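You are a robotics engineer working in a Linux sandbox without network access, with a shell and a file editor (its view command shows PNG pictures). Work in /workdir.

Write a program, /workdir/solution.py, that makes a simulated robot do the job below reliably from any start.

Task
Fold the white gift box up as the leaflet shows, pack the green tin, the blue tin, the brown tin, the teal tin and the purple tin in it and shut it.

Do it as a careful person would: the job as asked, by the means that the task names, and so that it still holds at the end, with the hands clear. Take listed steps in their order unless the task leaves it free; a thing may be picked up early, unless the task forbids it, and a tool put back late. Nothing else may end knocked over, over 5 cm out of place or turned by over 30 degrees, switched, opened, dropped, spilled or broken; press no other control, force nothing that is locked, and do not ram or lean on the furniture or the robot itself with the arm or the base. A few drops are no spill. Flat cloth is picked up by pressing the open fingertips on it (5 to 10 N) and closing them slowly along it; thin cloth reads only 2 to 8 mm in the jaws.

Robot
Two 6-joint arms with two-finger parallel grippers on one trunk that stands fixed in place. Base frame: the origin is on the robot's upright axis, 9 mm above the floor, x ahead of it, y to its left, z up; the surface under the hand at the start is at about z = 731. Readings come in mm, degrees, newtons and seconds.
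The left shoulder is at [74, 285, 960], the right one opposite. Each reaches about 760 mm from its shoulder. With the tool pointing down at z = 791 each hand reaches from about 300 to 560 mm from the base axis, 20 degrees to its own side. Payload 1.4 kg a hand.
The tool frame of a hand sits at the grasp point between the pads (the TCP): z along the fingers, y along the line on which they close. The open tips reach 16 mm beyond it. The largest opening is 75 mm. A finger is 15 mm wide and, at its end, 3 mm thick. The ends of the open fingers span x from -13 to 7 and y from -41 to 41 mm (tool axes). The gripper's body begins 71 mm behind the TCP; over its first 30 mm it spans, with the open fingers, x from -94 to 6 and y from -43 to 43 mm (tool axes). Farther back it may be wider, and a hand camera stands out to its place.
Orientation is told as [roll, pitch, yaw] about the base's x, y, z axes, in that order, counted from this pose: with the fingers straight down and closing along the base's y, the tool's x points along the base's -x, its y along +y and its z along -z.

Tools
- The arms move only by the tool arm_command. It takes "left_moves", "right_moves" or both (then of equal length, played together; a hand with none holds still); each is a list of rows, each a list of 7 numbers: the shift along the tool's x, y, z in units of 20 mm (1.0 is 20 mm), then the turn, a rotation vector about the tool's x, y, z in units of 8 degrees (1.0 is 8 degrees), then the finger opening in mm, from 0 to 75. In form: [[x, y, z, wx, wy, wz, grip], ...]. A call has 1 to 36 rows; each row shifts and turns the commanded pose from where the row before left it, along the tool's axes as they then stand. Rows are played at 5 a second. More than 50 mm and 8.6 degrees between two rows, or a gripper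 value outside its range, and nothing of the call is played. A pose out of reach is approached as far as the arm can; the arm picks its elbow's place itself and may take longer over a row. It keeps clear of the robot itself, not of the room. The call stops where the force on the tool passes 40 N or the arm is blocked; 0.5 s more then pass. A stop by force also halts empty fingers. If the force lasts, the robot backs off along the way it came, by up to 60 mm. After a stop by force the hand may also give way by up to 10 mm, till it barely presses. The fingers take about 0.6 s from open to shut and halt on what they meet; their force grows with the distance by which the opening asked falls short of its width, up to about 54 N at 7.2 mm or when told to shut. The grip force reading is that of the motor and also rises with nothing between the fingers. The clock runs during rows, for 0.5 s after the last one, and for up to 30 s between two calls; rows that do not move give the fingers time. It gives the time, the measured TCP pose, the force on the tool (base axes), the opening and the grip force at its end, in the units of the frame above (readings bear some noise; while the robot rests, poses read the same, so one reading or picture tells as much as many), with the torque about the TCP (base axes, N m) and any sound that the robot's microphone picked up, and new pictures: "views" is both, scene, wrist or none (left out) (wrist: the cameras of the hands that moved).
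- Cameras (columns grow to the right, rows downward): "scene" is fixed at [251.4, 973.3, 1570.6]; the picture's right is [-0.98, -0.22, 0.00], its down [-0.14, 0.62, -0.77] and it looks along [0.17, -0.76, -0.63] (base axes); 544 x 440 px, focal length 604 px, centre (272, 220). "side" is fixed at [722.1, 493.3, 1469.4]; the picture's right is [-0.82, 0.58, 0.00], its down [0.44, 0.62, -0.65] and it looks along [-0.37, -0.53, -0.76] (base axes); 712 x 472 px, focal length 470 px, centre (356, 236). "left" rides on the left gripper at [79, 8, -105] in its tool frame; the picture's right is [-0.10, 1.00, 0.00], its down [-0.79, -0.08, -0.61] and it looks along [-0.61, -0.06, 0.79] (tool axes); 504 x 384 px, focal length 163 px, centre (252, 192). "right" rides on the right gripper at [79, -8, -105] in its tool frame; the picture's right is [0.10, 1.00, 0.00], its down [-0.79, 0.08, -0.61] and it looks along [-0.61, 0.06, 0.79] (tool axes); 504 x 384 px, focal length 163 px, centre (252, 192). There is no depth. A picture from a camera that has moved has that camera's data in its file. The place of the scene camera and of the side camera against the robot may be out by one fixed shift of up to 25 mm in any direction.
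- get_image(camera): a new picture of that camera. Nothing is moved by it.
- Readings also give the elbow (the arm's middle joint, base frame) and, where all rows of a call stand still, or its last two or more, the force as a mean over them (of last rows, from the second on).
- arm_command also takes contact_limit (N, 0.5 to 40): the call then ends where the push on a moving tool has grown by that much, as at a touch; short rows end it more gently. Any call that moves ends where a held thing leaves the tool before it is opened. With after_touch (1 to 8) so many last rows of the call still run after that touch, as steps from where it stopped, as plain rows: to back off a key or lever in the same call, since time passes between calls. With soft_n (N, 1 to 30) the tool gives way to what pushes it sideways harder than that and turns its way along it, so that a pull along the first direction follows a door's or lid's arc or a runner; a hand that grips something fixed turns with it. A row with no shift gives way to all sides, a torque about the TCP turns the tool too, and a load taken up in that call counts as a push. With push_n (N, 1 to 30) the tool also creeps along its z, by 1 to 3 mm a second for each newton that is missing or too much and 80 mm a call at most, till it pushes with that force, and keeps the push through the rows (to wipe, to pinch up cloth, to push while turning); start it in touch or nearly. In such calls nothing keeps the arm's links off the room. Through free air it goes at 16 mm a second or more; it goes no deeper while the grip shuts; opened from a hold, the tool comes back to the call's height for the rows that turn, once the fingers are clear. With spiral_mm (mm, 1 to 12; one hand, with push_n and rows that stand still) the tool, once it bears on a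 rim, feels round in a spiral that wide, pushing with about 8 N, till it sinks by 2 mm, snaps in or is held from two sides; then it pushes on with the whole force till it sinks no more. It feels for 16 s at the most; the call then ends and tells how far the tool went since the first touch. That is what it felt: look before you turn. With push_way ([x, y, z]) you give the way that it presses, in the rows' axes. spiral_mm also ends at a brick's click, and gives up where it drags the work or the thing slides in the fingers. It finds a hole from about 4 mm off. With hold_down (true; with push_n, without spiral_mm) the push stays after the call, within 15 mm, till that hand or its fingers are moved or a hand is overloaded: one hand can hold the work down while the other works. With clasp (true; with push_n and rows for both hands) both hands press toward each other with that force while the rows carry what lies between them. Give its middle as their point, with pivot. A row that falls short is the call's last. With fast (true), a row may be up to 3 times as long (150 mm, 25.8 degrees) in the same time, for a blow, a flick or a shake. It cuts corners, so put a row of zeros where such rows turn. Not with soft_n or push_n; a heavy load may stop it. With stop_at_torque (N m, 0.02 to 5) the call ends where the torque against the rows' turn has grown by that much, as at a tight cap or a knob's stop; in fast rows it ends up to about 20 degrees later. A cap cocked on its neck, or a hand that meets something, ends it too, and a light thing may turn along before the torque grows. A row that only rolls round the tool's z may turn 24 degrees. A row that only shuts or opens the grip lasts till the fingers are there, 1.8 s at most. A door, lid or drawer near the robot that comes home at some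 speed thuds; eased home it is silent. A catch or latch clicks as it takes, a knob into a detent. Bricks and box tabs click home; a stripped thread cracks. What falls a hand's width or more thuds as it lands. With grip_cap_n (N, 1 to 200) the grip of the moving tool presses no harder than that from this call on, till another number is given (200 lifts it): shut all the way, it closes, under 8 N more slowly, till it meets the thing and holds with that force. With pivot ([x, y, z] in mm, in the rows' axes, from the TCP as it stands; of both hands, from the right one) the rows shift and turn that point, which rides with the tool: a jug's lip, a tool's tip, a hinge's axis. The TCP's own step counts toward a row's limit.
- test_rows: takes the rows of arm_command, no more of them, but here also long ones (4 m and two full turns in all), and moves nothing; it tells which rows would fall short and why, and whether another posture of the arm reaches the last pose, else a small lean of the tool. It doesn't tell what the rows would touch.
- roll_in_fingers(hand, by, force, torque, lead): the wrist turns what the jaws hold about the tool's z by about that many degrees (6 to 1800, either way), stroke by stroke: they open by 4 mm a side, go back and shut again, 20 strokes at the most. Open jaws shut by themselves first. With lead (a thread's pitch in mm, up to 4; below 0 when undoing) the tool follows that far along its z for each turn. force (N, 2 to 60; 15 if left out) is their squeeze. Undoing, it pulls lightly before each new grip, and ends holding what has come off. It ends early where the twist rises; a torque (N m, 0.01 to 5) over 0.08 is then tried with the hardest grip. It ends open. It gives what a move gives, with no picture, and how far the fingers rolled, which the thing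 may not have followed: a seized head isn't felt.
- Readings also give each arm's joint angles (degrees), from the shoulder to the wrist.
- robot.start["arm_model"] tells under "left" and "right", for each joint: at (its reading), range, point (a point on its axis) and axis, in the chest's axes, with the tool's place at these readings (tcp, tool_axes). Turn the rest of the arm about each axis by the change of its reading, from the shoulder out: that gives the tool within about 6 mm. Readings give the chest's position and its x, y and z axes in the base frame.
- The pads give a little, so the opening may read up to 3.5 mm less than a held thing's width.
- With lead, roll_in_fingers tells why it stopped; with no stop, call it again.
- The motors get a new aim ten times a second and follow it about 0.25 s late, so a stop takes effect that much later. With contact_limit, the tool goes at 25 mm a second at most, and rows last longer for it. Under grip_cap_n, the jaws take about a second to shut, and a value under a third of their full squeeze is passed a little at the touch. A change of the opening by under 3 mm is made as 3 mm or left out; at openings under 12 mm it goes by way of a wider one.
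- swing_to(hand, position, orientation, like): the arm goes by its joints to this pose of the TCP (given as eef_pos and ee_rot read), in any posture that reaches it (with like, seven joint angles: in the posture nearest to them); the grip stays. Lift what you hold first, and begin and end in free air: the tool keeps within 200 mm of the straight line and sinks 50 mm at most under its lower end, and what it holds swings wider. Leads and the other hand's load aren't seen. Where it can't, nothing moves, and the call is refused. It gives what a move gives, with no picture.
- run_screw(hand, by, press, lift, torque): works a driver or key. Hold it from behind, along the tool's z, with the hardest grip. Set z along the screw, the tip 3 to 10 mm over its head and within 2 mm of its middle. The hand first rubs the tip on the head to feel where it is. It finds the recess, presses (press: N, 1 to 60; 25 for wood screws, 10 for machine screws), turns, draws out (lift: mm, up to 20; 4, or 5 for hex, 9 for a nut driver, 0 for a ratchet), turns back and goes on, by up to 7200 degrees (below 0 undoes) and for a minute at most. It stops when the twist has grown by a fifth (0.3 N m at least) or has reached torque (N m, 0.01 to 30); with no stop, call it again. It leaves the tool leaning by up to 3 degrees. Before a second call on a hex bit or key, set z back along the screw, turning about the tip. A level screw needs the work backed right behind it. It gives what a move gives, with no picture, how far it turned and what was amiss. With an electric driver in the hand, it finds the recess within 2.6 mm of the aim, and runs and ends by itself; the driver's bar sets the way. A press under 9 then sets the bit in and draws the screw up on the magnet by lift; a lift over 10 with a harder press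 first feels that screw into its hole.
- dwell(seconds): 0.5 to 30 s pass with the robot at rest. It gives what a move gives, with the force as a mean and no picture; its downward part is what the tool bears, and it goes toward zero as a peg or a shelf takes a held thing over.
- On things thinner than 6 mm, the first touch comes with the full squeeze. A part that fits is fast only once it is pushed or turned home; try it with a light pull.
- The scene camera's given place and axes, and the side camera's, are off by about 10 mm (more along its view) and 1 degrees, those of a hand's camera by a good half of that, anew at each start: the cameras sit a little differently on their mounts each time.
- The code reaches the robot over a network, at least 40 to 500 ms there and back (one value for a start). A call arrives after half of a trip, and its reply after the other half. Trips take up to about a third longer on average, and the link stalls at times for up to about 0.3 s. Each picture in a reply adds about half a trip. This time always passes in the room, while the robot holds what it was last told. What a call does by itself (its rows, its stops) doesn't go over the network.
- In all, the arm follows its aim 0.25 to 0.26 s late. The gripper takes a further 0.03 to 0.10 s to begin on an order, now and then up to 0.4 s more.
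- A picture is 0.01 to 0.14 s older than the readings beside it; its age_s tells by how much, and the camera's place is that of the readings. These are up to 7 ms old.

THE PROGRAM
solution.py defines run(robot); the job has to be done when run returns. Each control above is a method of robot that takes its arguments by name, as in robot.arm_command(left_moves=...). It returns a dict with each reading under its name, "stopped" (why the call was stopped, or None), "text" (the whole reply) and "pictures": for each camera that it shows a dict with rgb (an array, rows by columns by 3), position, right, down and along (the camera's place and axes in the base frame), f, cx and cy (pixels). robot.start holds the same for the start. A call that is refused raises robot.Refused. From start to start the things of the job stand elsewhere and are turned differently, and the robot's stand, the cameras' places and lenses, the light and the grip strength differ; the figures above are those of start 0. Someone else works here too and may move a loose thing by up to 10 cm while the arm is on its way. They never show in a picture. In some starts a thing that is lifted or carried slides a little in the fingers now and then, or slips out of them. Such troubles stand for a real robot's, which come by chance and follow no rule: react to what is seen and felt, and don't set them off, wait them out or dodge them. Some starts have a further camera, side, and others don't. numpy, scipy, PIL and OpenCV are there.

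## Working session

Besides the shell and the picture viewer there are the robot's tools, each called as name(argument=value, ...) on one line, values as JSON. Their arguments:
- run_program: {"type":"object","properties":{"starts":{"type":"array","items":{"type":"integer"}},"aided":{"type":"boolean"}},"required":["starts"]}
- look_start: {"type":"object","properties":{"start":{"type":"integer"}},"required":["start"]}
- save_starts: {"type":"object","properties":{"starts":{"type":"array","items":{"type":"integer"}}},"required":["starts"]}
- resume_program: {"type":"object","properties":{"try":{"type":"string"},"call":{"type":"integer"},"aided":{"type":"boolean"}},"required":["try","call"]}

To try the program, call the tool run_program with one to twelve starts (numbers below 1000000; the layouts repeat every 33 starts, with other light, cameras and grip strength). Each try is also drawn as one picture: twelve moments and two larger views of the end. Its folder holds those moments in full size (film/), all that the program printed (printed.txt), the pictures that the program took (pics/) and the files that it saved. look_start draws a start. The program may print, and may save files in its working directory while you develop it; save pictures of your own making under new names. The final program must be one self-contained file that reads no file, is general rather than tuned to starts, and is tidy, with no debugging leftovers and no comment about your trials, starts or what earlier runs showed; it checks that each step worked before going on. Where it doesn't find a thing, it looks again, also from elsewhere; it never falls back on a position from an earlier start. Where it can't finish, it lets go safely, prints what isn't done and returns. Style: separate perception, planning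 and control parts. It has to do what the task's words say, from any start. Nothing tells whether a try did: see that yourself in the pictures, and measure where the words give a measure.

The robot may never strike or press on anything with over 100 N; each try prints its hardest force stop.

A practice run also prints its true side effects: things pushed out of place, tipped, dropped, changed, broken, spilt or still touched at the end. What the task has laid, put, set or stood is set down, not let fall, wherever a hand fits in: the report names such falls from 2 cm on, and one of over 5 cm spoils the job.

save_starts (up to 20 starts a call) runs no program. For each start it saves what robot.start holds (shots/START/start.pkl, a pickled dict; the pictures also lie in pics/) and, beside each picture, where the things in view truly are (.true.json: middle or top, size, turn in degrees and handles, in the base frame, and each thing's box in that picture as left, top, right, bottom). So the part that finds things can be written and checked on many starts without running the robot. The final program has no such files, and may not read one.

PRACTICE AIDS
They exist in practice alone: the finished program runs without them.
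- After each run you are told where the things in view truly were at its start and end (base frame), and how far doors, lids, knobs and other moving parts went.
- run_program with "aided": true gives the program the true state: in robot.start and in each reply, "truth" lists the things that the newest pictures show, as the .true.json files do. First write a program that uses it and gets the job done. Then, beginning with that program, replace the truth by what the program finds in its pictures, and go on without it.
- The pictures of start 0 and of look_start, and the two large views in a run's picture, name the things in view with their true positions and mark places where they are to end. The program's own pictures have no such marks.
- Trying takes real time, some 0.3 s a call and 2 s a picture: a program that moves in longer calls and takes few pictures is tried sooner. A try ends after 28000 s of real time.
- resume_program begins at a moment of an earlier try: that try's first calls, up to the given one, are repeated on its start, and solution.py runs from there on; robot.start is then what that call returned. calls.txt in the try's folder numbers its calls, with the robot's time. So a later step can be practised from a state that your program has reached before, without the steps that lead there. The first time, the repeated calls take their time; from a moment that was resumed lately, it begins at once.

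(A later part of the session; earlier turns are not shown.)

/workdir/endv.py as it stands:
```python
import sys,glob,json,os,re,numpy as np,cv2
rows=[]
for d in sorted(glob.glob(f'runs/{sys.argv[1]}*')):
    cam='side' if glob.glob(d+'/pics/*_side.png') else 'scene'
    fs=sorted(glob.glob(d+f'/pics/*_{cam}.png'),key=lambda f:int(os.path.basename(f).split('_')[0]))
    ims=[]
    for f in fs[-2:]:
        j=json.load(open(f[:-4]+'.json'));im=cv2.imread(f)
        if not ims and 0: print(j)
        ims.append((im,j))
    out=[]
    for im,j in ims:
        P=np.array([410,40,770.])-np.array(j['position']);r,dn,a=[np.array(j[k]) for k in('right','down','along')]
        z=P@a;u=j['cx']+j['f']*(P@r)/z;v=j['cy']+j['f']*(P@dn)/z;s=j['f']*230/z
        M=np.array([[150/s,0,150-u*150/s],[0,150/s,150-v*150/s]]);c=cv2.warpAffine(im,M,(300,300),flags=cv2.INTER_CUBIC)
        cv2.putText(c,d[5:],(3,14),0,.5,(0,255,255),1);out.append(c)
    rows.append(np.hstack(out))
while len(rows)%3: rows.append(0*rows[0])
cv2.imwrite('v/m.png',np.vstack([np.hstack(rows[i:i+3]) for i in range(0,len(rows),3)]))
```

run_program(starts=[432,435,440,442,445,450,452,453,456,459])

```text
start 432: the program ran to its end; ended at 1996 s after 1111 calls; force stops 0; side effects: none; picture: runs/138_start432/film.png
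truly, at the start (base frame, mm): white gift box middle [434.0, 274.0, 748.0], turned -7.0 degrees; tin middle [276.0, -148.0, 760.0], turned 83.0 degrees; white gift box inside top [434.0, 276.0, 750.0], turned -7.0 degrees; tin middle [492.0, 19.0, 760.0], turned -153.0 degrees; tin middle [662.0, -67.0, 760.0], turned 63.0 degrees; tin middle [327.0, -56.0, 760.0], turned 13.0 degrees; tin middle [576.0, -111.0, 760.0], turned -10.0 degrees; driftwood stick middle [319.0, -252.0, 755.0], turned -104.0 degrees; driftwood stick middle [375.0, -278.0, 755.0], turned -103.0 degrees; white gift box left front ear middle [307.0, 168.0, 748.0], turned to -0.0 degrees (shut 90.0, open 0.0); driftwood stick middle [439.0, -265.0, 755.0], turned -99.0 degrees; white gift box wall top middle [417.0, 132.0, 748.0], turned to -0.0 degrees (shut 90.0, open 0.0); white gift box inner wall middle [414.0, 108.0, 748.0], turned to 0.0 degrees (shut 90.0, open 0.0); white gift box front wall middle [420.0, 157.0, 748.0], turned to -0.0 degrees (shut 90.0, open 0.0); white gift box left side middle [322.0, 288.0, 748.0], turned to 0.0 degrees (shut 90.0, open 0.0); driftwood stick middle [491.0, -311.0, 755.0], turned -107.0 degrees
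truly, at the end (base frame, mm): white gift box middle [406.0, 16.0, 748.0], turned 1.0 degrees; stone tree base middle [405.0, -468.0, 877.0], turned -101.0 degrees; driftwood stick middle [375.0, -278.0, 755.0], turned -103.0 degrees; driftwood stick middle [319.0, -252.0, 755.0], turned -104.0 degrees; driftwood stick middle [439.0, -265.0, 755.0], turned -99.0 degrees; driftwood stick middle [491.0, -311.0, 755.0], turned -107.0 degrees; white gift box back wall middle [404.0, 113.0, 770.0], turned to 87.9 degrees (shut 90.0, open 0.0); driftwood stick middle [554.0, -303.0, 755.0], turned -100.0 degrees; driftwood stick middle [424.0, -629.0, 755.0], turned -96.0 degrees; white gift box wall top middle [409.0, -78.0, 792.0], turned to 80.8 degrees (shut 90.0, open 0.0); white gift box lid middle [406.0, 22.0, 788.0], turned to 94.2 degrees (shut 90.0, open 0.0); white gift box front wall middle [409.0, -81.0, 770.0], turned to 89.4 degrees (shut 90.0, open 0.0); white gift box inner wall middle [408.0, -74.0, 771.0], turned to 98.1 degrees (shut 90.0, open 0.0); leaflet middle [664.0, -518.0, 880.0], turned -101.0 degrees; white gift box left lid wing middle [320.0, 18.0, 771.0], turned to 92.3 degrees (shut 90.0, open 0.0); driftwood stick middle [486.0, -651.0, 755.0], turned -98.0 degrees
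truly, parts that move: white gift box left front ear turns from 90 (shut) to 0 (open) degrees: -0 at the start, -2.8 to 140.2 on the way, 89.5 at the end; white gift box wall top turns from 90 (shut) to 0 (open) degrees: -0 at the start, -0.1 to 111.4 on the way, 80.8 at the end; white gift box inner wall turns from 90 (shut) to 0 (open) degrees: 0 at the start, 0 to 106.6 on the way, 98.1 at the end; white gift box front wall turns from 90 (shut) to 0 (open) degrees: -0 at the start, -0 to 90.8 on the way, 89.4 at the end; white gift box left side turns from 90 (shut) to 0 (open) degrees: 0 at the start, -0.1 to 135.7 on the way, 89.4 at the end; white gift box lid turns from 90 (shut) to 0 (open) degrees: 0 at the start, -0.3 to 94.2 on the way, 94.2 at the end; white gift box back wall turns from 90 (shut) to 0 (open) degrees: -0 at the start, -0.2 to 90.6 on the way, 87.9 at the end; white gift box left lid wing turns from 90 (shut) to 0 (open) degrees: 0 at the start, 0 to 155.1 on the way, 92.3 at the end

start 435: the program ran to its end; ended at 2366 s after 1145 calls; force stops 0; side effects: none; picture: runs/138_start435/film.png
truly, at the start (base frame, mm): white gift box middle [488.0, 249.0, 747.0], turned 15.0 degrees; tin middle [358.0, 40.0, 759.0], turned 159.0 degrees; white gift box inside top [487.0, 251.0, 749.0], turned 15.0 degrees; tin middle [484.0, 0.0, 759.0], turned -173.0 degrees; tin middle [343.0, -88.0, 759.0], turned -152.0 degrees; tin middle [615.0, 11.0, 759.0], turned -32.0 degrees; tin middle [710.0, 64.0, 759.0], turned 148.0 degrees; white gift box left side middle [378.0, 221.0, 747.0], turned to 0.0 degrees (shut 90.0, open 0.0); white gift box left back ear middle [349.0, 335.0, 747.0], turned to 0.0 degrees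 (shut 90.0, open 0.0); white gift box left front ear middle [408.0, 104.0, 747.0], turned to -0.0 degrees (shut 90.0, open 0.0); driftwood stick middle [406.0, -244.0, 754.0], turned -88.0 degrees; white gift box back wall middle [458.0, 364.0, 747.0], turned to -0.0 degrees (shut 90.0, open 0.0); white gift box front wall middle [517.0, 135.0, 747.0], turned to -0.0 degrees (shut 90.0, open 0.0); driftwood stick middle [467.0, -254.0, 754.0], turned -87.0 degrees; white gift box wall top middle [524.0, 110.0, 747.0], turned to 0.0 degrees (shut 90.0, open 0.0); white gift box left lid wing middle [329.0, 450.0, 747.0], turned to 0.0 degrees (shut 90.0, open 0.0)
truly, at the end (base frame, mm): white gift box middle [396.0, 34.0, 747.0], turned 0.0 degrees; white gift box inside top [396.0, 36.0, 749.0], turned 0.0 degrees; driftwood stick middle [406.0, -244.0, 754.0], turned -88.0 degrees; white gift box back wall middle [395.0, 132.0, 769.0], turned to 87.2 degrees (shut 90.0, open 0.0); driftwood stick middle [467.0, -254.0, 754.0], turned -87.0 degrees; stone tree base middle [547.0, -427.0, 876.0], turned -85.0 degrees; driftwood stick middle [525.0, -224.0, 754.0], turned -83.0 degrees; white gift box lid middle [396.0, 41.0, 787.0], turned to 94.7 degrees (shut 90.0, open 0.0); white gift box left lid wing middle [310.0, 38.0, 771.0], turned to 92.6 degrees (shut 90.0, open 0.0); driftwood stick middle [587.0, -253.0, 754.0], turned -91.0 degrees; white gift box wall top middle [397.0, -59.0, 791.0], turned to 82.1 degrees (shut 90.0, open 0.0); white gift box left side middle [304.0, 33.0, 769.0], turned to 89.6 degrees (shut 90.0, open 0.0); white gift box right lid wing middle [482.0, 40.0, 771.0], turned to 91.2 degrees (shut 90.0, open 0.0); leaflet middle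 [722.0, 412.0, 879.0], turned -84.0 degrees; white gift box front wall middle [397.0, -63.0, 769.0], turned to 89.4 degrees (shut 90.0, open 0.0); white gift box right side middle [487.0, 35.0, 769.0], turned to 89.5 degrees (shut 90.0, open 0.0)
truly, parts that move: white gift box left side turns from 90 (shut) to 0 (open) degrees: 0 at the start, 0 to 139.2 on the way, 89.6 at the end; white gift box left back ear turns from 90 (shut) to 0 (open) degrees: 0 at the start, -10.1 to 143.6 on the way, 89.3 at the end; white gift box left front ear turns from 90 (shut) to 0 (open) degrees: -0 at the start, -0.9 to 137.5 on the way, 89.5 at the end; white gift box back wall turns from 90 (shut) to 0 (open) degrees: -0 at the start, -0 to 90.6 on the way, 87.2 at the end; white gift box front wall turns from 90 (shut) to 0 (open) degrees: -0 at the start, -0.1 to 90.7 on the way, 89.4 at the end; white gift box wall top turns from 90 (shut) to 0 (open) degrees: 0 at the start, -0.2 to 112.3 on the way, 82.1 at the end; white gift box left lid wing turns from 90 (shut) to 0 (open) degrees: 0 at the start, 0 to 155.9 on the way, 92.6 at the end; white gift box lid turns from 90 (shut) to 0 (open) degrees: 0 at the start, -1.5 to 94.9 on the way, 94.7 at the end
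packing the teal tin: there is no getting at the teal tin
packing the purple tin: the purple tin isn't where it should be

start 440: the program ran to its end; ended at 2173 s after 1188 calls; force stops 0; side effects: none; picture: runs/138_start440/film.png
truly, at the start (base frame, mm): white gift box middle [278.0, 198.0, 747.0], turned 47.0 degrees; tin middle [305.0, -89.0, 759.0], turned -174.0 degrees; white gift box inside top [277.0, 199.0, 749.0], turned 47.0 degrees; tin middle [494.0, -30.0, 759.0], turned 133.0 degrees; tin middle [715.0, 22.0, 759.0], turned -4.0 degrees; tin middle [669.0, 128.0, 759.0], turned -41.0 degrees; tin middle [566.0, 89.0, 759.0], turned 160.0 degrees; white gift box right side middle [354.0, 281.0, 747.0], turned to 0.0 degrees (shut 90.0, open 0.0); white gift box left front ear middle [290.0, 33.0, 747.0], turned to 0.0 degrees (shut 90.0, open 0.0); leaflet middle [527.0, 378.0, 879.0], turned -56.0 degrees; white gift box right front ear middle [443.0, 200.0, 747.0], turned to -0.0 degrees (shut 90.0, open 0.0); white gift box right back ear middle [268.0, 361.0, 747.0], turned to 0.0 degrees (shut 90.0, open 0.0); white gift box front wall middle [365.0, 118.0, 747.0], turned to -0.0 degrees (shut 90.0, open 0.0); white gift box back wall middle [191.0, 278.0, 747.0], turned to -0.0 degrees (shut 90.0, open 0.0); white gift box wall top middle [383.0, 101.0, 747.0], turned to 0.0 degrees (shut 90.0, open 0.0); white gift box left side middle [201.0, 115.0, 747.0], turned to 0.0 degrees (shut 90.0, open 0.0)
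truly, at the end (base frame, mm): leaflet middle [527.0, 378.0, 879.0], turned -56.0 degrees; driftwood stick middle [477.0, -256.0, 755.0], turned -63.0 degrees; driftwood stick middle [536.0, -239.0, 754.0], turned -62.0 degrees; garage door panel middle [594.0, 651.0, 982.0], turned to -0.0 degrees (shut 0.0, open 88.0); white gift box wall top middle [411.0, -73.0, 791.0], turned to 82.4 degrees (shut 90.0, open 0.0); white gift box back wall middle [404.0, 118.0, 769.0], turned to 89.3 degrees (shut 90.0, open 0.0); white gift box front wall middle [411.0, -76.0, 769.0], turned to 89.4 degrees (shut 90.0, open 0.0); white gift box inner wall middle [411.0, -69.0, 770.0], turned to 96.5 degrees (shut 90.0, open 0.0); driftwood stick middle [585.0, -196.0, 754.0], turned -54.0 degrees; corroded spool middle [154.0, 708.0, 766.0], turned -150.0 degrees; stone tree base middle [682.0, -362.0, 876.0], turned -60.0 degrees; new spool middle [42.0, 642.0, 766.0], turned -150.0 degrees; driftwood stick middle [645.0, -187.0, 755.0], turned -66.0 degrees; white gift box lid middle [407.0, 26.0, 787.0], turned to 92.8 degrees (shut 90.0, open 0.0)
truly, parts that move: white gift box right side turns from 90 (shut) to 0 (open) degrees: 0 at the start, 0 to 137.9 on the way, 89.5 at the end; white gift box left front ear turns from 90 (shut) to 0 (open) degrees: 0 at the start, -5.9 to 145.2 on the way, 89.5 at the end; white gift box right front ear turns from 90 (shut) to 0 (open) degrees: -0 at the start, -7.4 to 142.2 on the way, 89.5 at the end; white gift box right back ear turns from 90 (shut) to 0 (open) degrees: 0 at the start, -7.4 to 142.8 on the way, 89.5 at the end; white gift box front wall turns from 90 (shut) to 0 (open) degrees: -0 at the start, -0 to 90.6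 on the way, 89.4 at the end; white gift box back wall turns from 90 (shut) to 0 (open) degrees: -0 at the start, -1.6 to 90.6 on the way, 89.3 at the end; white gift box wall top turns from 90 (shut) to 0 (open) degrees: 0 at the start, -0.2 to 122.4 on the way, 82.4 at the end; white gift box left side turns from 90 (shut) to 0 (open) degrees: 0 at the start, 0 to 137.2 on the way, 89.4 at the end
loosening side+: the lid lies under the robot's chest
packing the teal tin: left hand would fall short: row 5 (row 5: the arm is stretched; short by 8.0 mm and 0.0 degrees; another posture of the arm reaches the last pose)
packing the teal tin: left hand would fall short: row 1 (row 1: the arm is stretched; short by 7.0 mm and 2.0 degrees; no clear posture reaches the last pose from here; it does with the tool turned by [-6.0, -6.0, -12.0] degrees about the base axes)
packing the teal tin: left hand would fall short: row 1 (row 1: the arm is stretched; short by 7.0 mm and 2.0 degrees; no clear posture reaches the last pose from here; it does with the tool turned by [-6.0, -6.0, -12.0] degrees about the base axes)
packing the teal tin: left hand would fall short: row 6, 7 (row 6: joint 4 at its end (1 is at the shoulder); short by 12.0 mm and 0.0 degrees; no clear posture reaches the last pose from here; it does with the tool turned by [14.0, -1.0, 4.0] degrees about the base axes)

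start 442: the program ran to its end; ended at 1547 s after 865 calls; force stops 0; side effects: none; picture: runs/138_start442/film.png
truly, at the start (base frame, mm): white gift box middle [396.0, 85.0, 747.0], turned 10.0 degrees; tin middle [497.0, -228.0, 758.0], turned 92.0 degrees; white gift box inside top [396.0, 87.0, 748.0], turned 10.0 degrees; tin middle [368.0, -167.0, 758.0], turned 95.0 degrees; tin middle [617.0, -100.0, 758.0], turned 101.0 degrees; tin middle [593.0, -221.0, 758.0], turned 12.0 degrees; tin middle [479.0, -140.0, 758.0], turned -96.0 degrees; white gift box left side middle [285.0, 66.0, 747.0], turned to 0.0 degrees (shut 90.0, open 0.0); white gift box left front ear middle [305.0, -52.0, 747.0], turned to 0.0 degrees (shut 90.0, open 0.0); driftwood stick middle [253.0, -344.0, 754.0], turned -105.0 degrees; driftwood stick middle [373.0, -360.0, 754.0], turned -100.0 degrees; driftwood stick middle [309.0, -372.0, 754.0], turned -104.0 degrees; white gift box left back ear middle [265.0, 182.0, 747.0], turned to 0.0 degrees (shut 90.0, open 0.0); white gift box front wall middle [416.0, -31.0, 747.0], turned to -0.0 degrees (shut 90.0, open 0.0); white gift box wall top middle [421.0, -56.0, 747.0], turned to 0.0 degrees (shut 90.0, open 0.0); white gift box inner wall middle [425.0, -80.0, 747.0], turned to 0.0 degrees (shut 90.0, open 0.0)
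truly, at the end (base frame, mm): white gift box middle [406.0, 25.0, 747.0], turned 1.0 degrees; driftwood stick middle [309.0, -372.0, 754.0], turned -104.0 degrees; driftwood stick middle [373.0, -360.0, 754.0], turned -100.0 degrees; driftwood stick middle [253.0, -344.0, 754.0], turned -105.0 degrees; driftwood stick middle [424.0, -407.0, 754.0], turned -108.0 degrees; driftwood stick middle [487.0, -401.0, 754.0], turned -101.0 degrees; stone tree base middle [334.0, -562.0, 875.0], turned -102.0 degrees; drag knob middle [442.0, 633.0, 755.0], turned -102.0 degrees; white gift box wall top middle [408.0, -69.0, 791.0], turned to 80.7 degrees (shut 90.0, open 0.0); white gift box front wall middle [408.0, -72.0, 769.0], turned to 89.4 degrees (shut 90.0, open 0.0); leaflet middle [591.0, -618.0, 878.0], turned -102.0 degrees; white gift box inner wall middle [408.0, -65.0, 770.0], turned to 98.2 degrees (shut 90.0, open 0.0); new spool middle [539.0, 612.0, 765.0], turned 168.0 degrees; driftwood stick middle [349.0, -724.0, 754.0], turned -97.0 degrees
truly, parts that move: white gift box left side turns from 90 (shut) to 0 (open) degrees: 0 at the start, 0 to 136.4 on the way, 89.5 at the end; white gift box left front ear turns from 90 (shut) to 0 (open) degrees: 0 at the start, -4.1 to 141 on the way, 89.5 at the end; white gift box left back ear turns from 90 (shut) to 0 (open) degrees: 0 at the start, -4.1 to 139.8 on the way, 89.4 at the end; white gift box front wall turns from 90 (shut) to 0 (open) degrees: -0 at the start, -0 to 90.8 on the way, 89.4 at the end; white gift box wall top turns from 90 (shut) to 0 (open) degrees: 0 at the start, -0.1 to 106 on the way, 80.7 at the end; white gift box inner wall turns from 90 (shut) to 0 (open) degrees: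 0 at the start, 0 to 108.5 on the way, 98.2 at the end; white gift box lid turns from 90 (shut) to 0 (open) degrees: 0 at the start, -0.2 to 94.3 on the way, 94.3 at the end; white gift box back wall turns from 90 (shut) to 0 (open) degrees: -0 at the start, -0.2 to 90.6 on the way, 87.8 at the end
packing the blue tin: there is nothing between the fingers

start 445: the program ran to its end; ended at 1966 s after 1089 calls; force stops 0; side effects: none; picture: runs/138_start445/film.png
truly, at the start (base frame, mm): white gift box middle [502.0, -14.0, 736.0], turned 19.0 degrees; tin middle [344.0, -284.0, 748.0], turned 140.0 degrees; white gift box inside top [502.0, -13.0, 738.0], turned 19.0 degrees; tin middle [357.0, -185.0, 748.0], turned 140.0 degrees; tin middle [595.0, -255.0, 748.0], turned -98.0 degrees; tin middle [758.0, -302.0, 748.0], turned -60.0 degrees; tin middle [759.0, -172.0, 748.0], turned -73.0 degrees; white gift box left back ear middle [358.0, 61.0, 736.0], turned to 0.0 degrees (shut 90.0, open 0.0); white gift box left lid wing middle [330.0, 175.0, 736.0], turned to 0.0 degrees (shut 90.0, open 0.0); white gift box left front ear middle [433.0, -164.0, 736.0], turned to -0.0 degrees (shut 90.0, open 0.0); white gift box left side middle [395.0, -50.0, 736.0], turned to 0.0 degrees (shut 90.0, open 0.0); driftwood stick middle [367.0, -452.0, 744.0], turned -99.0 degrees; white gift box back wall middle [465.0, 98.0, 736.0], turned to -0.0 degrees (shut 90.0, open 0.0); white gift box lid middle [429.0, 205.0, 736.0], turned to 0.0 degrees (shut 90.0, open 0.0); driftwood stick middle [424.0, -473.0, 743.0], turned -98.0 degrees; white gift box inner wall middle [556.0, -173.0, 736.0], turned to 0.0 degrees (shut 90.0,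 open 0.0)
truly, at the end (base frame, mm): driftwood stick middle [367.0, -452.0, 744.0], turned -99.0 degrees; driftwood stick middle [424.0, -473.0, 743.0], turned -98.0 degrees; driftwood stick middle [487.0, -455.0, 743.0], turned -94.0 degrees; drag knob middle [449.0, 540.0, 744.0], turned -96.0 degrees; driftwood stick middle [543.0, -496.0, 744.0], turned -102.0 degrees; white gift box wall top middle [399.0, -89.0, 780.0], turned to 85.4 degrees (shut 90.0, open 0.0); white gift box front wall middle [399.0, -92.0, 758.0], turned to 89.3 degrees (shut 90.0, open 0.0); white gift box inner wall middle [399.0, -85.0, 759.0], turned to 93.6 degrees (shut 90.0, open 0.0); driftwood stick middle [605.0, -482.0, 743.0], turned -95.0 degrees; stone tree base middle [470.0, -659.0, 865.0], turned -96.0 degrees; new spool middle [549.0, 530.0, 755.0], turned 174.0 degrees; white gift box left side middle [308.0, 5.0, 758.0], turned to 89.4 degrees (shut 90.0, open 0.0)
truly, parts that move: white gift box left back ear turns from 90 (shut) to 0 (open) degrees: 0 at the start, -7.4 to 134.2 on the way, 89.4 at the end; white gift box left lid wing turns from 90 (shut) to 0 (open) degrees: 0 at the start, 0 to 154.9 on the way, 92.1 at the end; white gift box left front ear turns from 90 (shut) to 0 (open) degrees: -0 at the start, -7.4 to 137.7 on the way, 89.8 at the end; white gift box left side turns from 90 (shut) to 0 (open) degrees: 0 at the start, 0 to 137.9 on the way, 89.4 at the end; white gift box back wall turns from 90 (shut) to 0 (open) degrees: -0 at the start, -0 to 90.6 on the way, 87.7 at the end; white gift box lid turns from 90 (shut) to 0 (open) degrees: 0 at the start, -1.6 to 94.3 on the way, 94.3 at the end; white gift box inner wall turns from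 90 (shut) to 0 (open) degrees: 0 at the start, -0.1 to 104.8 on the way, 93.6 at the end; white gift box right lid wing turns from 90 (shut) to 0 (open) degrees: 0 at the start, 0 to 155 on the way, 92 at the end

start 450: the program ran to its end; ended at 1537 s after 932 calls; force stops 0; side effects: none; picture: runs/138_start450/film.png
truly, at the start (base frame, mm): white gift box middle [487.0, -22.0, 747.0], turned -10.0 degrees; tin middle [285.0, -341.0, 759.0], turned 8.0 degrees; white gift box inside top [488.0, -20.0, 749.0], turned -10.0 degrees; tin middle [584.0, -299.0, 759.0], turned -34.0 degrees; tin middle [329.0, -237.0, 759.0], turned -134.0 degrees; tin middle [434.0, -314.0, 759.0], turned 79.0 degrees; tin middle [688.0, -346.0, 759.0], turned 173.0 degrees; white gift box left side middle [376.0, -2.0, 747.0], turned to 0.0 degrees (shut 90.0, open 0.0); white gift box left front ear middle [355.0, -121.0, 747.0], turned to -0.0 degrees (shut 90.0, open 0.0); white gift box left back ear middle [397.0, 114.0, 747.0], turned to 0.0 degrees (shut 90.0, open 0.0); white gift box inner wall middle [458.0, -187.0, 747.0], turned to 0.0 degrees (shut 90.0, open 0.0); driftwood stick middle [297.0, -488.0, 755.0], turned -105.0 degrees; white gift box wall top middle [462.0, -163.0, 747.0], turned to 0.0 degrees (shut 90.0, open 0.0); white gift box front wall middle [467.0, -138.0, 747.0], turned to -0.0 degrees (shut 90.0, open 0.0); driftwood stick middle [352.0, -515.0, 754.0], turned -104.0 degrees; driftwood stick middle [416.0, -504.0, 754.0], turned -100.0 degrees
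truly, at the end (base frame, mm): driftwood stick middle [297.0, -488.0, 755.0], turned -105.0 degrees; drag knob middle [487.0, 489.0, 755.0], turned -102.0 degrees; driftwood stick middle [352.0, -515.0, 754.0], turned -104.0 degrees; driftwood stick middle [416.0, -504.0, 754.0], turned -100.0 degrees; new spool middle [585.0, 468.0, 766.0], turned 168.0 degrees; driftwood stick middle [467.0, -551.0, 755.0], turned -108.0 degrees; driftwood stick middle [530.0, -544.0, 754.0], turned -101.0 degrees; white gift box wall top middle [396.0, -80.0, 791.0], turned to 86.1 degrees (shut 90.0, open 0.0); white gift box front wall middle [396.0, -84.0, 769.0], turned to 89.3 degrees (shut 90.0, open 0.0); white gift box back wall middle [395.0, 111.0, 769.0], turned to 87.9 degrees (shut 90.0, open 0.0); white gift box inner wall middle [396.0, -77.0, 770.0], turned to 92.9 degrees (shut 90.0, open 0.0); corroded spool middle [711.0, 440.0, 766.0], turned 168.0 degrees; stone tree base middle [377.0, -705.0, 876.0], turned -102.0 degrees; white gift box lid middle [396.0, 20.0, 787.0], turned to 94.2 degrees (shut 90.0, open 0.0)
truly, parts that move: white gift box left side turns from 90 (shut) to 0 (open) degrees: 0 at the start, 0 to 136.4 on the way, 89.4 at the end; white gift box left front ear turns from 90 (shut) to 0 (open) degrees: -0 at the start, -4.1 to 136.7 on the way, 89.5 at the end; white gift box left back ear turns from 90 (shut) to 0 (open) degrees: 0 at the start, -4.1 to 140.6 on the way, 89.4 at the end; white gift box inner wall turns from 90 (shut) to 0 (open) degrees: 0 at the start, 0 to 104.1 on the way, 92.9 at the end; white gift box wall top turns from 90 (shut) to 0 (open) degrees: 0 at the start, -0.1 to 113.1 on the way, 86.1 at the end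; white gift box front wall turns from 90 (shut) to 0 (open) degrees: -0 at the start, -0 to 90.8 on the way, 89.3 at the end; white gift box lid turns from 90 (shut) to 0 (open) degrees: 0 at the start, -0.1 to 94.2 on the way, 94.2 at the end; white gift box back wall turns from 90 (shut) to 0 (open) degrees: -0 at the start, -0.3 to 90.6 on the way, 87.9 at the end
packing the brown tin: there is nothing between the fingers

start 452: the program ran to its end; ended at 2038 s after 1105 calls; force stops 0; side effects: none; picture: runs/138_start452/film.png
truly, at the start (base frame, mm): white gift box middle [328.0, 74.0, 732.0], turned -9.0 degrees; tin middle [213.0, -191.0, 744.0], turned 5.0 degrees; white gift box inside top [328.0, 76.0, 734.0], turned -9.0 degrees; tin middle [414.0, -175.0, 744.0], turned 166.0 degrees; tin middle [335.0, -203.0, 744.0], turned 64.0 degrees; tin middle [486.0, -252.0, 744.0], turned 70.0 degrees; tin middle [506.0, -147.0, 744.0], turned -49.0 degrees; white gift box front wall middle [309.0, -43.0, 732.0], turned to -0.0 degrees (shut 90.0, open 0.0); white gift box left front ear middle [197.0, -27.0, 732.0], turned to -0.0 degrees (shut 90.0, open 0.0); white gift box wall top middle [305.0, -67.0, 732.0], turned to 0.0 degrees (shut 90.0, open 0.0); white gift box left side middle [216.0, 92.0, 732.0], turned to 0.0 degrees (shut 90.0, open 0.0); white gift box inner wall middle [302.0, -91.0, 732.0], turned to 0.0 degrees (shut 90.0, open 0.0); white gift box right front ear middle [421.0, -62.0, 732.0], turned to -0.0 degrees (shut 90.0, open 0.0); white gift box right side middle [440.0, 56.0, 732.0], turned to 0.0 degrees (shut 90.0, open 0.0); white gift box back wall middle [346.0, 191.0, 732.0], turned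 to -0.0 degrees (shut 90.0, open 0.0); driftwood stick middle [239.0, -362.0, 739.0], turned -102.0 degrees
truly, at the end (base frame, mm): white gift box inside top [416.0, -7.0, 734.0], turned 7.0 degrees; driftwood stick middle [296.0, -386.0, 739.0], turned -101.0 degrees; driftwood stick middle [359.0, -371.0, 739.0], turned -97.0 degrees; driftwood stick middle [239.0, -362.0, 739.0], turned -102.0 degrees; driftwood stick middle [413.0, -415.0, 739.0], turned -105.0 degrees; driftwood stick middle [475.0, -405.0, 739.0], turned -98.0 degrees; drag knob middle [371.0, 625.0, 740.0], turned -99.0 degrees; stone tree base middle [332.0, -574.0, 861.0], turned -99.0 degrees; new spool middle [469.0, 609.0, 751.0], turned 171.0 degrees; white gift box wall top middle [428.0, -102.0, 776.0], turned to 81.4 degrees (shut 90.0, open 0.0); white gift box front wall middle [428.0, -105.0, 754.0], turned to 89.4 degrees (shut 90.0, open 0.0); white gift box inner wall middle [427.0, -98.0, 755.0], turned to 97.6 degrees (shut 90.0, open 0.0); leaflet middle [592.0, -616.0, 864.0], turned -99.0 degrees; corroded spool middle [598.0, 588.0, 751.0], turned 171.0 degrees; white gift box left side middle [325.0, -20.0, 754.0], turned to 89.4 degrees (shut 90.0, open 0.0); white gift box left lid wing middle [330.0, -15.0, 755.0], turned to 90.9 degrees (shut 90.0, open 0.0)
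truly, parts that move: white gift box front wall turns from 90 (shut) to 0 (open) degrees: -0 at the start, -0.1 to 90.8 on the way, 89.4 at the end; white gift box left front ear turns from 90 (shut) to 0 (open) degrees: -0 at the start, -6.1 to 137 on the way, 89.5 at the end; white gift box wall top turns from 90 (shut) to 0 (open) degrees: 0 at the start, -0.1 to 118.3 on the way, 81.4 at the end; white gift box left side turns from 90 (shut) to 0 (open) degrees: 0 at the start, -0.1 to 137.3 on the way, 89.4 at the end; white gift box inner wall turns from 90 (shut) to 0 (open) degrees: 0 at the start, 0 to 109.6 on the way, 97.6 at the end; white gift box right front ear turns from 90 (shut) to 0 (open) degrees: -0 at the start, -8.3 to 140.8 on the way, 89.5 at the end; white gift box right side turns from 90 (shut) to 0 (open) degrees: 0 at the start, 0 to 138.3 on the way, 89.4 at the end; white gift box back wall turns from 90 (shut) to 0 (open) degrees: -0 at the start, -0 to 90.6 on the way, 88.2 at the end

start 453: the program ran to its end; ended at 1605 s after 960 calls; force stops 0; side effects: none; picture: runs/138_start453/film.png
truly, at the start (base frame, mm): white gift box middle [386.0, 190.0, 745.0], turned -6.0 degrees; tin middle [285.0, -100.0, 756.0], turned 79.0 degrees; white gift box inside top [386.0, 191.0, 746.0], turned -6.0 degrees; tin middle [528.0, -27.0, 756.0], turned -115.0 degrees; tin middle [389.0, -99.0, 756.0], turned -77.0 degrees; tin middle [540.0, -121.0, 756.0], turned 11.0 degrees; tin middle [654.0, -36.0, 756.0], turned -137.0 degrees; white gift box left front ear middle [261.0, 81.0, 745.0], turned to -0.0 degrees (shut 90.0, open 0.0); white gift box front wall middle [374.0, 72.0, 745.0], turned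 to -0.0 degrees (shut 90.0, open 0.0); white gift box wall top middle [372.0, 47.0, 745.0], turned to 0.0 degrees (shut 90.0, open 0.0); white gift box left side middle [274.0, 201.0, 745.0], turned to 0.0 degrees (shut 90.0, open 0.0); white gift box inner wall middle [369.0, 23.0, 745.0], turned to 0.0 degrees (shut 90.0, open 0.0); driftwood stick middle [304.0, -307.0, 752.0], turned -92.0 degrees; white gift box right front ear middle [486.0, 58.0, 745.0], turned to 0.0 degrees (shut 90.0, open 0.0); white gift box right side middle [499.0, 178.0, 745.0], turned to 0.0 degrees (shut 90.0, open 0.0); driftwood stick middle [424.0, -294.0, 752.0], turned -87.0 degrees
truly, at the end (base frame, mm): white gift box inside top [426.0, 71.0, 746.0], turned 1.0 degrees; driftwood stick middle [364.0, -320.0, 752.0], turned -91.0 degrees; driftwood stick middle [304.0, -307.0, 752.0], turned -92.0 degrees; driftwood stick middle [424.0, -294.0, 752.0], turned -87.0 degrees; stone tree base middle [433.0, -499.0, 873.0], turned -89.0 degrees; driftwood stick middle [484.0, -328.0, 752.0], turned -95.0 degrees; driftwood stick middle [544.0, -307.0, 752.0], turned -88.0 degrees; white gift box back wall middle [425.0, 167.0, 766.0], turned to 87.2 degrees (shut 90.0, open 0.0); new spool middle [357.0, 690.0, 763.0], turned -179.0 degrees; leaflet middle [668.0, 292.0, 876.0], turned -87.0 degrees; drag knob middle [257.0, 688.0, 753.0], turned -89.0 degrees; corroded spool middle [487.0, 692.0, 763.0], turned -179.0 degrees; driftwood stick middle [486.0, -653.0, 752.0], turned -84.0 degrees; white gift box lid middle [426.0, 76.0, 784.0], turned to 94.8 degrees (shut 90.0, open 0.0); white gift box left lid wing middle [340.0, 73.0, 768.0], turned to 91.5 degrees (shut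 90.0, open 0.0); white gift box left side middle [335.0, 68.0, 766.0], turned to 89.6 degrees (shut 90.0, open 0.0)
truly, parts that move: white gift box left front ear turns from 90 (shut) to 0 (open) degrees: -0 at the start, -7.4 to 137.5 on the way, 89.5 at the end; white gift box front wall turns from 90 (shut) to 0 (open) degrees: -0 at the start, -0.1 to 90.8 on the way, 89.3 at the end; white gift box wall top turns from 90 (shut) to 0 (open) degrees: 0 at the start, 0 to 122.8 on the way, 90.6 at the end; white gift box left side turns from 90 (shut) to 0 (open) degrees: 0 at the start, 0 to 137.9 on the way, 89.6 at the end; white gift box inner wall turns from 90 (shut) to 0 (open) degrees: 0 at the start, -0.2 to 101.5 on the way, 88.5 at the end; white gift box right front ear turns from 90 (shut) to 0 (open) degrees: 0 at the start, -5.4 to 141.2 on the way, 89.5 at the end; white gift box right side turns from 90 (shut) to 0 (open) degrees: 0 at the start, 0 to 137 on the way, 89.5 at the end; white gift box lid turns from 90 (shut) to 0 (open) degrees: 0 at the start, -1.4 to 94.9 on the way, 94.8 at the end

start 456: the program ran to its end; ended at 1924 s after 1084 calls; force stops 0; side effects: none; picture: runs/138_start456/film.png
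truly, at the start (base frame, mm): white gift box middle [392.0, 181.0, 734.0], turned 9.0 degrees; tin middle [378.0, -111.0, 745.0], turned -101.0 degrees; white gift box inside top [392.0, 183.0, 735.0], turned 9.0 degrees; tin middle [478.0, -60.0, 745.0], turned -135.0 degrees; tin middle [598.0, 41.0, 745.0], turned 18.0 degrees; tin middle [672.0, -25.0, 745.0], turned -31.0 degrees; tin middle [723.0, 113.0, 745.0], turned 88.0 degrees; white gift box left side middle [280.0, 164.0, 734.0], turned to 0.0 degrees (shut 90.0, open 0.0); white gift box left front ear middle [298.0, 45.0, 734.0], turned to 0.0 degrees (shut 90.0, open 0.0); white gift box left back ear middle [263.0, 281.0, 734.0], turned to 0.0 degrees (shut 90.0, open 0.0); white gift box front wall middle [410.0, 64.0, 734.0], turned to -0.0 degrees (shut 90.0, open 0.0); white gift box wall top middle [413.0, 40.0, 734.0], turned to 0.0 degrees (shut 90.0, open 0.0); white gift box back wall middle [374.0, 298.0, 734.0], turned to -0.0 degrees (shut 90.0, open 0.0); white gift box inner wall middle [417.0, 15.0, 734.0], turned to 0.0 degrees (shut 90.0, open 0.0); white gift box right side middle [504.0, 198.0, 734.0], turned to 0.0 degrees (shut 90.0, open 0.0); driftwood stick middle [454.0, -248.0, 741.0], turned -81.0 degrees
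truly, at the end (base frame, mm): driftwood stick middle [454.0, -248.0, 741.0], turned -81.0 degrees; leaflet middle [662.0, 410.0, 865.0], turned -77.0 degrees; white gift box back wall middle [383.0, 170.0, 755.0], turned to 87.5 degrees (shut 90.0, open 0.0); driftwood stick middle [516.0, -250.0, 741.0], turned -80.0 degrees; stone tree base middle [618.0, -411.0, 862.0], turned -78.0 degrees; driftwood stick middle [569.0, -212.0, 741.0], turned -76.0 degrees; white gift box lid middle [389.0, 80.0, 773.0], turned to 94.6 degrees (shut 90.0, open 0.0); white gift box right lid wing middle [476.0, 83.0, 757.0], turned to 92.3 degrees (shut 90.0, open 0.0); new spool middle [313.0, 740.0, 752.0], turned -168.0 degrees; white gift box right side middle [481.0, 79.0, 755.0], turned to 89.5 degrees (shut 90.0, open 0.0); white gift box left lid wing middle [303.0, 71.0, 757.0], turned to 92.6 degrees (shut 90.0, open 0.0); white gift box wall top middle [396.0, -21.0, 777.0], turned to 80.5 degrees (shut 90.0, open 0.0); driftwood stick middle [635.0, -233.0, 741.0], turned -84.0 degrees; white gift box left side middle [298.0, 66.0, 755.0], turned to 89.5 degrees (shut 90.0, open 0.0); white gift box front wall middle [397.0, -24.0, 755.0], turned to 89.4 degrees (shut 90.0, open 0.0); corroded spool middle [440.0, 768.0, 752.0], turned -168.0 degrees
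truly, parts that move: white gift box left side turns from 90 (shut) to 0 (open) degrees: 0 at the start, 0 to 136.1 on the way, 89.5 at the end; white gift box left front ear turns from 90 (shut) to 0 (open) degrees: 0 at the start, -3.7 to 138.7 on the way, 89.5 at the end; white gift box left back ear turns from 90 (shut) to 0 (open) degrees: 0 at the start, -1.1 to 135.7 on the way, 89.4 at the end; white gift box front wall turns from 90 (shut) to 0 (open) degrees: -0 at the start, -0.1 to 90.7 on the way, 89.4 at the end; white gift box wall top turns from 90 (shut) to 0 (open) degrees: 0 at the start, -0.3 to 102.5 on the way, 80.5 at the end; white gift box back wall turns from 90 (shut) to 0 (open) degrees: -0 at the start, -0 to 90.6 on the way, 87.5 at the end; white gift box inner wall turns from 90 (shut) to 0 (open) degrees: 0 at the start, 0 to 108.4 on the way, 98.4 at the end; white gift box right side turns from 90 (shut) to 0 (open) degrees: 0 at the start, 0 to 137.2 on the way, 89.5 at the end

start 459: the program ran to its end; ended at 1560 s after 938 calls; force stops 0; side effects: none; picture: runs/138_start459/film.png
truly, at the start (base frame, mm): white gift box middle [332.0, 172.0, 750.0], turned 26.0 degrees; tin middle [424.0, -148.0, 762.0], turned -151.0 degrees; white gift box inside top [331.0, 173.0, 752.0], turned 26.0 degrees; tin middle [326.0, -238.0, 762.0], turned -39.0 degrees; tin middle [678.0, 99.0, 762.0], turned -35.0 degrees; tin middle [572.0, -30.0, 762.0], turned 106.0 degrees; tin middle [700.0, 0.0, 762.0], turned -158.0 degrees; white gift box left front ear middle [283.0, 14.0, 750.0], turned to 0.0 degrees (shut 90.0, open 0.0); white gift box inner wall middle [405.0, 21.0, 750.0], turned to 0.0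 degrees (shut 90.0, open 0.0); white gift box left side middle [230.0, 122.0, 750.0], turned to 0.0 degrees (shut 90.0, open 0.0); white gift box wall top middle [395.0, 43.0, 750.0], turned to 0.0 degrees (shut 90.0, open 0.0); white gift box front wall middle [384.0, 66.0, 750.0], turned to -0.0 degrees (shut 90.0, open 0.0); white gift box back wall middle [280.0, 278.0, 750.0], turned to -0.0 degrees (shut 90.0, open 0.0); white gift box left back ear middle [179.0, 228.0, 750.0], turned to 0.0 degrees (shut 90.0, open 0.0); white gift box right side middle [433.0, 222.0, 750.0], turned to 0.0 degrees (shut 90.0, open 0.0); driftwood stick middle [419.0, -310.0, 757.0], turned -79.0 degrees
truly, at the end (base frame, mm): driftwood stick middle [419.0, -310.0, 757.0], turned -79.0 degrees; driftwood stick middle [480.0, -310.0, 757.0], turned -78.0 degrees; leaflet middle [623.0, 361.0, 881.0], turned -79.0 degrees; driftwood stick middle [533.0, -272.0, 757.0], turned -74.0 degrees; white gift box back wall middle [401.0, 122.0, 772.0], turned to 88.0 degrees (shut 90.0, open 0.0); new spool middle [250.0, 673.0, 769.0], turned -166.0 degrees; stone tree base middle [587.0, -469.0, 878.0], turned -76.0 degrees; corroded spool middle [376.0, 705.0, 769.0], turned -166.0 degrees; white gift box wall top middle [403.0, -69.0, 793.0], turned to 88.2 degrees (shut 90.0, open 0.0); driftwood stick middle [599.0, -291.0, 757.0], turned -82.0 degrees; drag knob middle [153.0, 649.0, 758.0], turned -76.0 degrees; white gift box front wall middle [403.0, -72.0, 772.0], turned to 89.3 degrees (shut 90.0, open 0.0); white gift box inner wall middle [403.0, -65.0, 772.0], turned to 90.9 degrees (shut 90.0, open 0.0); white gift box lid middle [402.0, 31.0, 790.0], turned to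 94.1 degrees (shut 90.0, open 0.0); white gift box left lid wing middle [316.0, 28.0, 773.0], turned to 92.7 degrees (shut 90.0, open 0.0); driftwood stick middle [652.0, -257.0, 757.0], turned -75.0 degrees
truly, parts that move: white gift box left front ear turns from 90 (shut) to 0 (open) degrees: 0 at the start, -6.1 to 140.7 on the way, 89.5 at the end; white gift box inner wall turns from 90 (shut) to 0 (open) degrees: 0 at the start, 0 to 107.8 on the way, 90.9 at the end; white gift box left side turns from 90 (shut) to 0 (open) degrees: 0 at the start, 0 to 137.3 on the way, 89.4 at the end; white gift box wall top turns from 90 (shut) to 0 (open) degrees: 0 at the start, -0.1 to 116.6 on the way, 88.2 at the end; white gift box front wall turns from 90 (shut) to 0 (open) degrees: -0 at the start, -0.1 to 90.7 on the way, 89.3 at the end; white gift box back wall turns from 90 (shut) to 0 (open) degrees: -0 at the start, -0 to 90.6 on the way, 88 at the end; white gift box left back ear turns from 90 (shut) to 0 (open) degrees: 0 at the start, -1.4 to 134.3 on the way, 89.4 at the end; white gift box right side turns from 90 (shut) to 0 (open) degrees: 0 at the start, 0 to 136.6 on the way, 89.4 at the end
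packing the purple tin: the purple tin isn't where it should be
```

```bash
cd /workdir && md5sum solution.py final_138.py && python3 -m py_compile solution.py && python3 endv.py 138 && ls -la v/m.png && wc -l solution.py
```

```text
5ad32b3bcd15022262227f1941bc46cb  solution.py
5ad32b3bcd15022262227f1941bc46cb  final_138.py
-rw-r--r-- 1 agent agent 2521300 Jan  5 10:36 v/m.png
2718 solution.py
```

View /workdir/v/m.png

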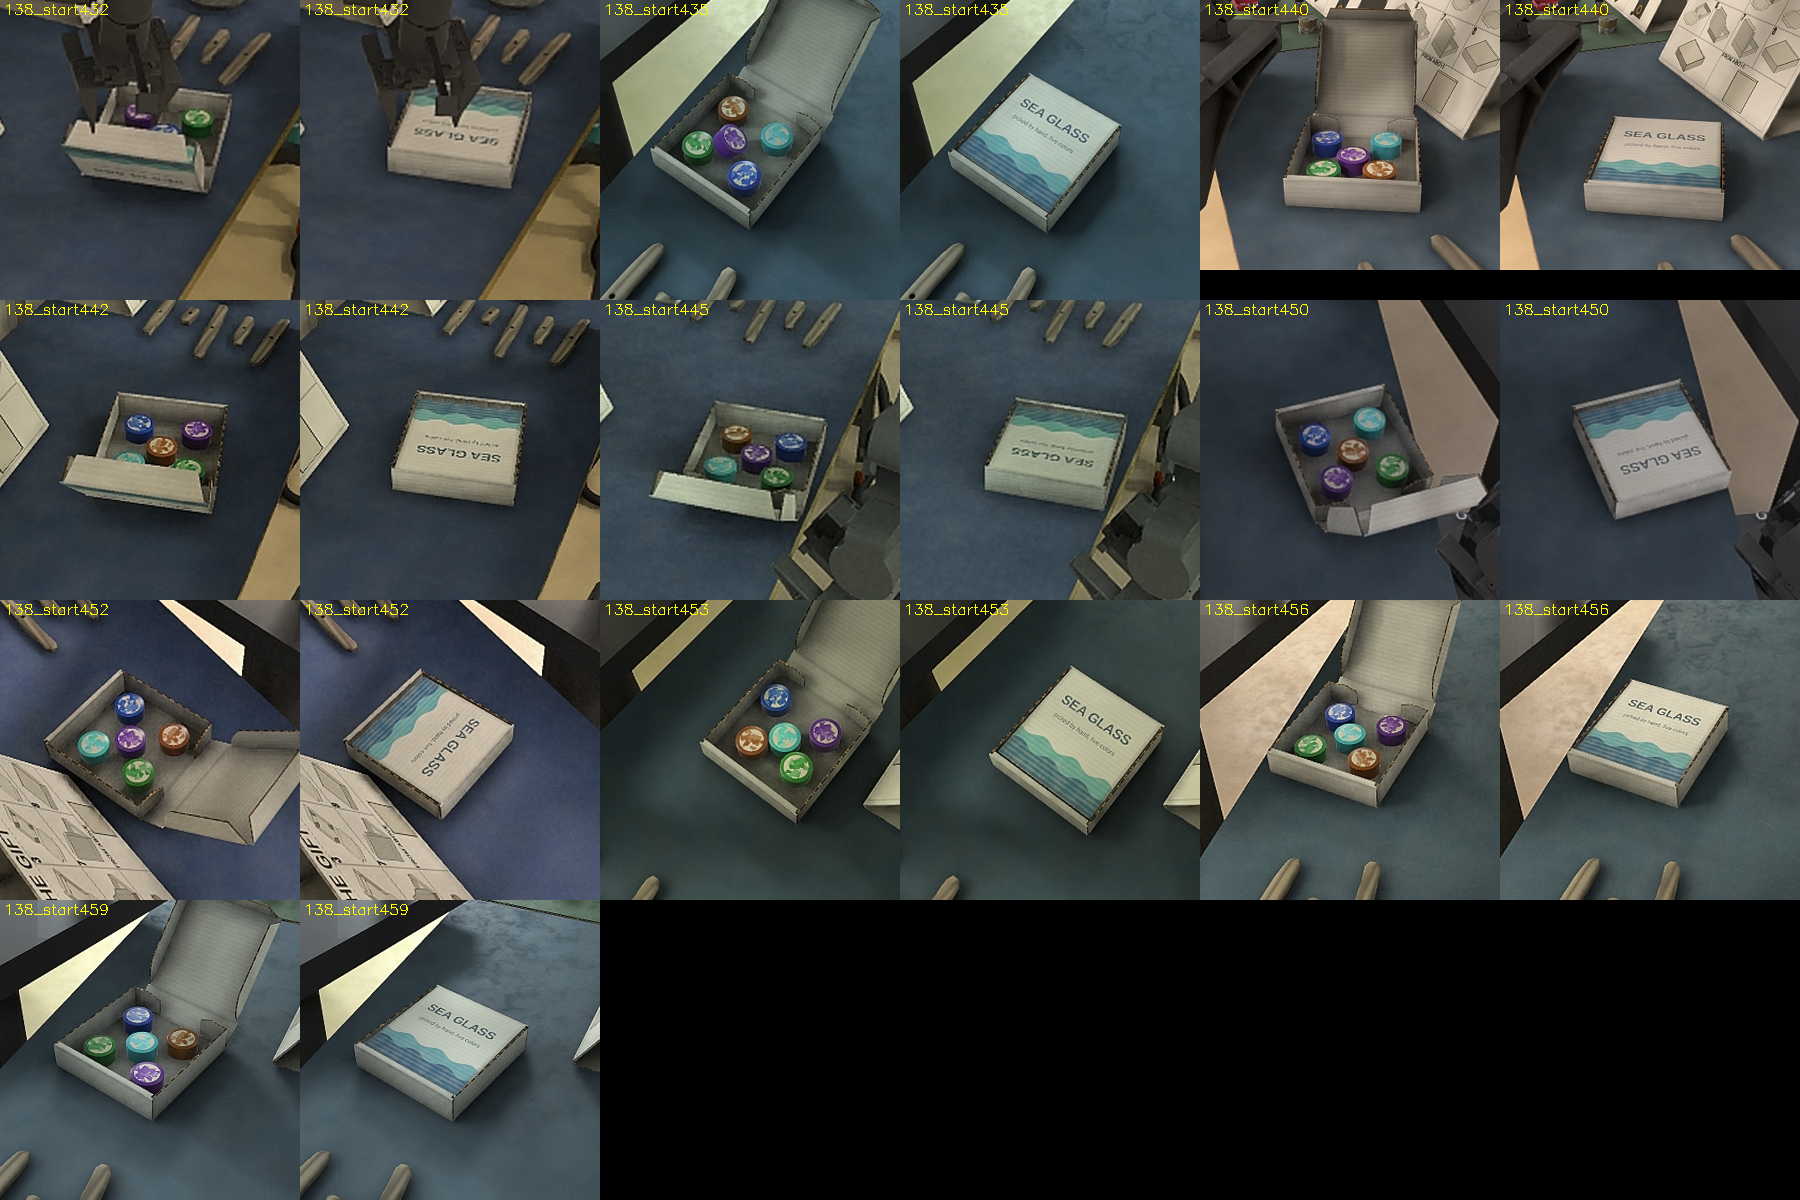

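```bash
cd /workdir && cat endv.py && ls | head -100 && grep -n -i -E "open\(|pickle|imwrite|\.save\(|truth|# DEV|start [0-9]|trial|earlier run" solution.py | head
```

```text
import sys,glob,json,os,re,numpy as np,cv2
rows=[]
for d in sorted(glob.glob(f'runs/{sys.argv[1]}*')):
    cam='side' if glob.glob(d+'/pics/*_side.png') else 'scene'
    fs=sorted(glob.glob(d+f'/pics/*_{cam}.png'),key=lambda f:int(os.path.basename(f).split('_')[0]))
    ims=[]
    for f in fs[-2:]:
        j=json.load(open(f[:-4]+'.json'));im=cv2.imread(f)
        if not ims and 0: print(j)
        ims.append((im,j))
    out=[]
    for im,j in ims:
        P=np.array([410,40,770.])-np.array(j['position']);r,dn,a=[np.array(j[k]) for k in('right','down','along')]
        z=P@a;u=j['cx']+j['f']*(P@r)/z;v=j['cy']+j['f']*(P@dn)/z;s=j['f']*230/z
        M=np.array([[150/s,0,150-u*150/s],[0,150/s,150-v*150/s]]);c=cv2.warpAffine(im,M,(300,300),flags=cv2.INTER_CUBIC)
        cv2.putText(c,d[5:],(3,14),0,.5,(0,255,255),1);out.append(c)
    rows.append(np.hstack(out))
while len(rows)%3: rows.append(0*rows[0])
cv2.imwrite('v/m.png',np.vstack([np.hstack(rows[i:i+3]) for i in range(0,len(rows),3)]))
__pycache__
bm
bm.py
bm_build.py
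bm_comp.py
bm_ev.py
bm_ev2.py
bm_live.py
bmc0.pkl
bmc1.pkl
crop.py
data
dev.py
dr.sh
dry.py
ed.py
endv.py
ev
exp
final_120.py
final_135.py
final_138.py
hem.py
hem2.py
last.sh
leaf.py
lg.sh
mk.sh
mont.py
mx.py
ov.py
pics
pl.py
qd.py
runs
shots
show.sh
sm.py
smoke.py
solution.py
src
src_bak_089
src_bak_108
src_bak_114
src_bak_115
src_bak_120
src_bak_125
src_bak_130
src_bak_131
src_bak_133
src_bak_135
src_bak_137
start0
t1.py
t_all.py
t_b.py
t_b2.py
t_blk.py
t_bp.py
t_c.py
t_c2.py
t_col.py
t_dbg.py
t_edge.py
t_edge2.py
t_edge3.py
t_ev.py
t_ev2.py
t_ev3.py
t_fb.py
t_feas.py
t_find.py
t_fit.py
t_hook.py
t_l.py
t_lid.py
t_lk.py
t_map.py
t_plan.py
t_pose.py
t_pose2.py
t_ra.py
t_ra2.py
t_st2.py
t_stand.py
t_sv.py
t_sv2.py
t_tin.py
t_tinr.py
t_ts2.py
t_tsc.py
t_way.py
t_z.py
tab.py
tl.py
top.py
tr.py
tr2.py
ts.py
tt.py
```

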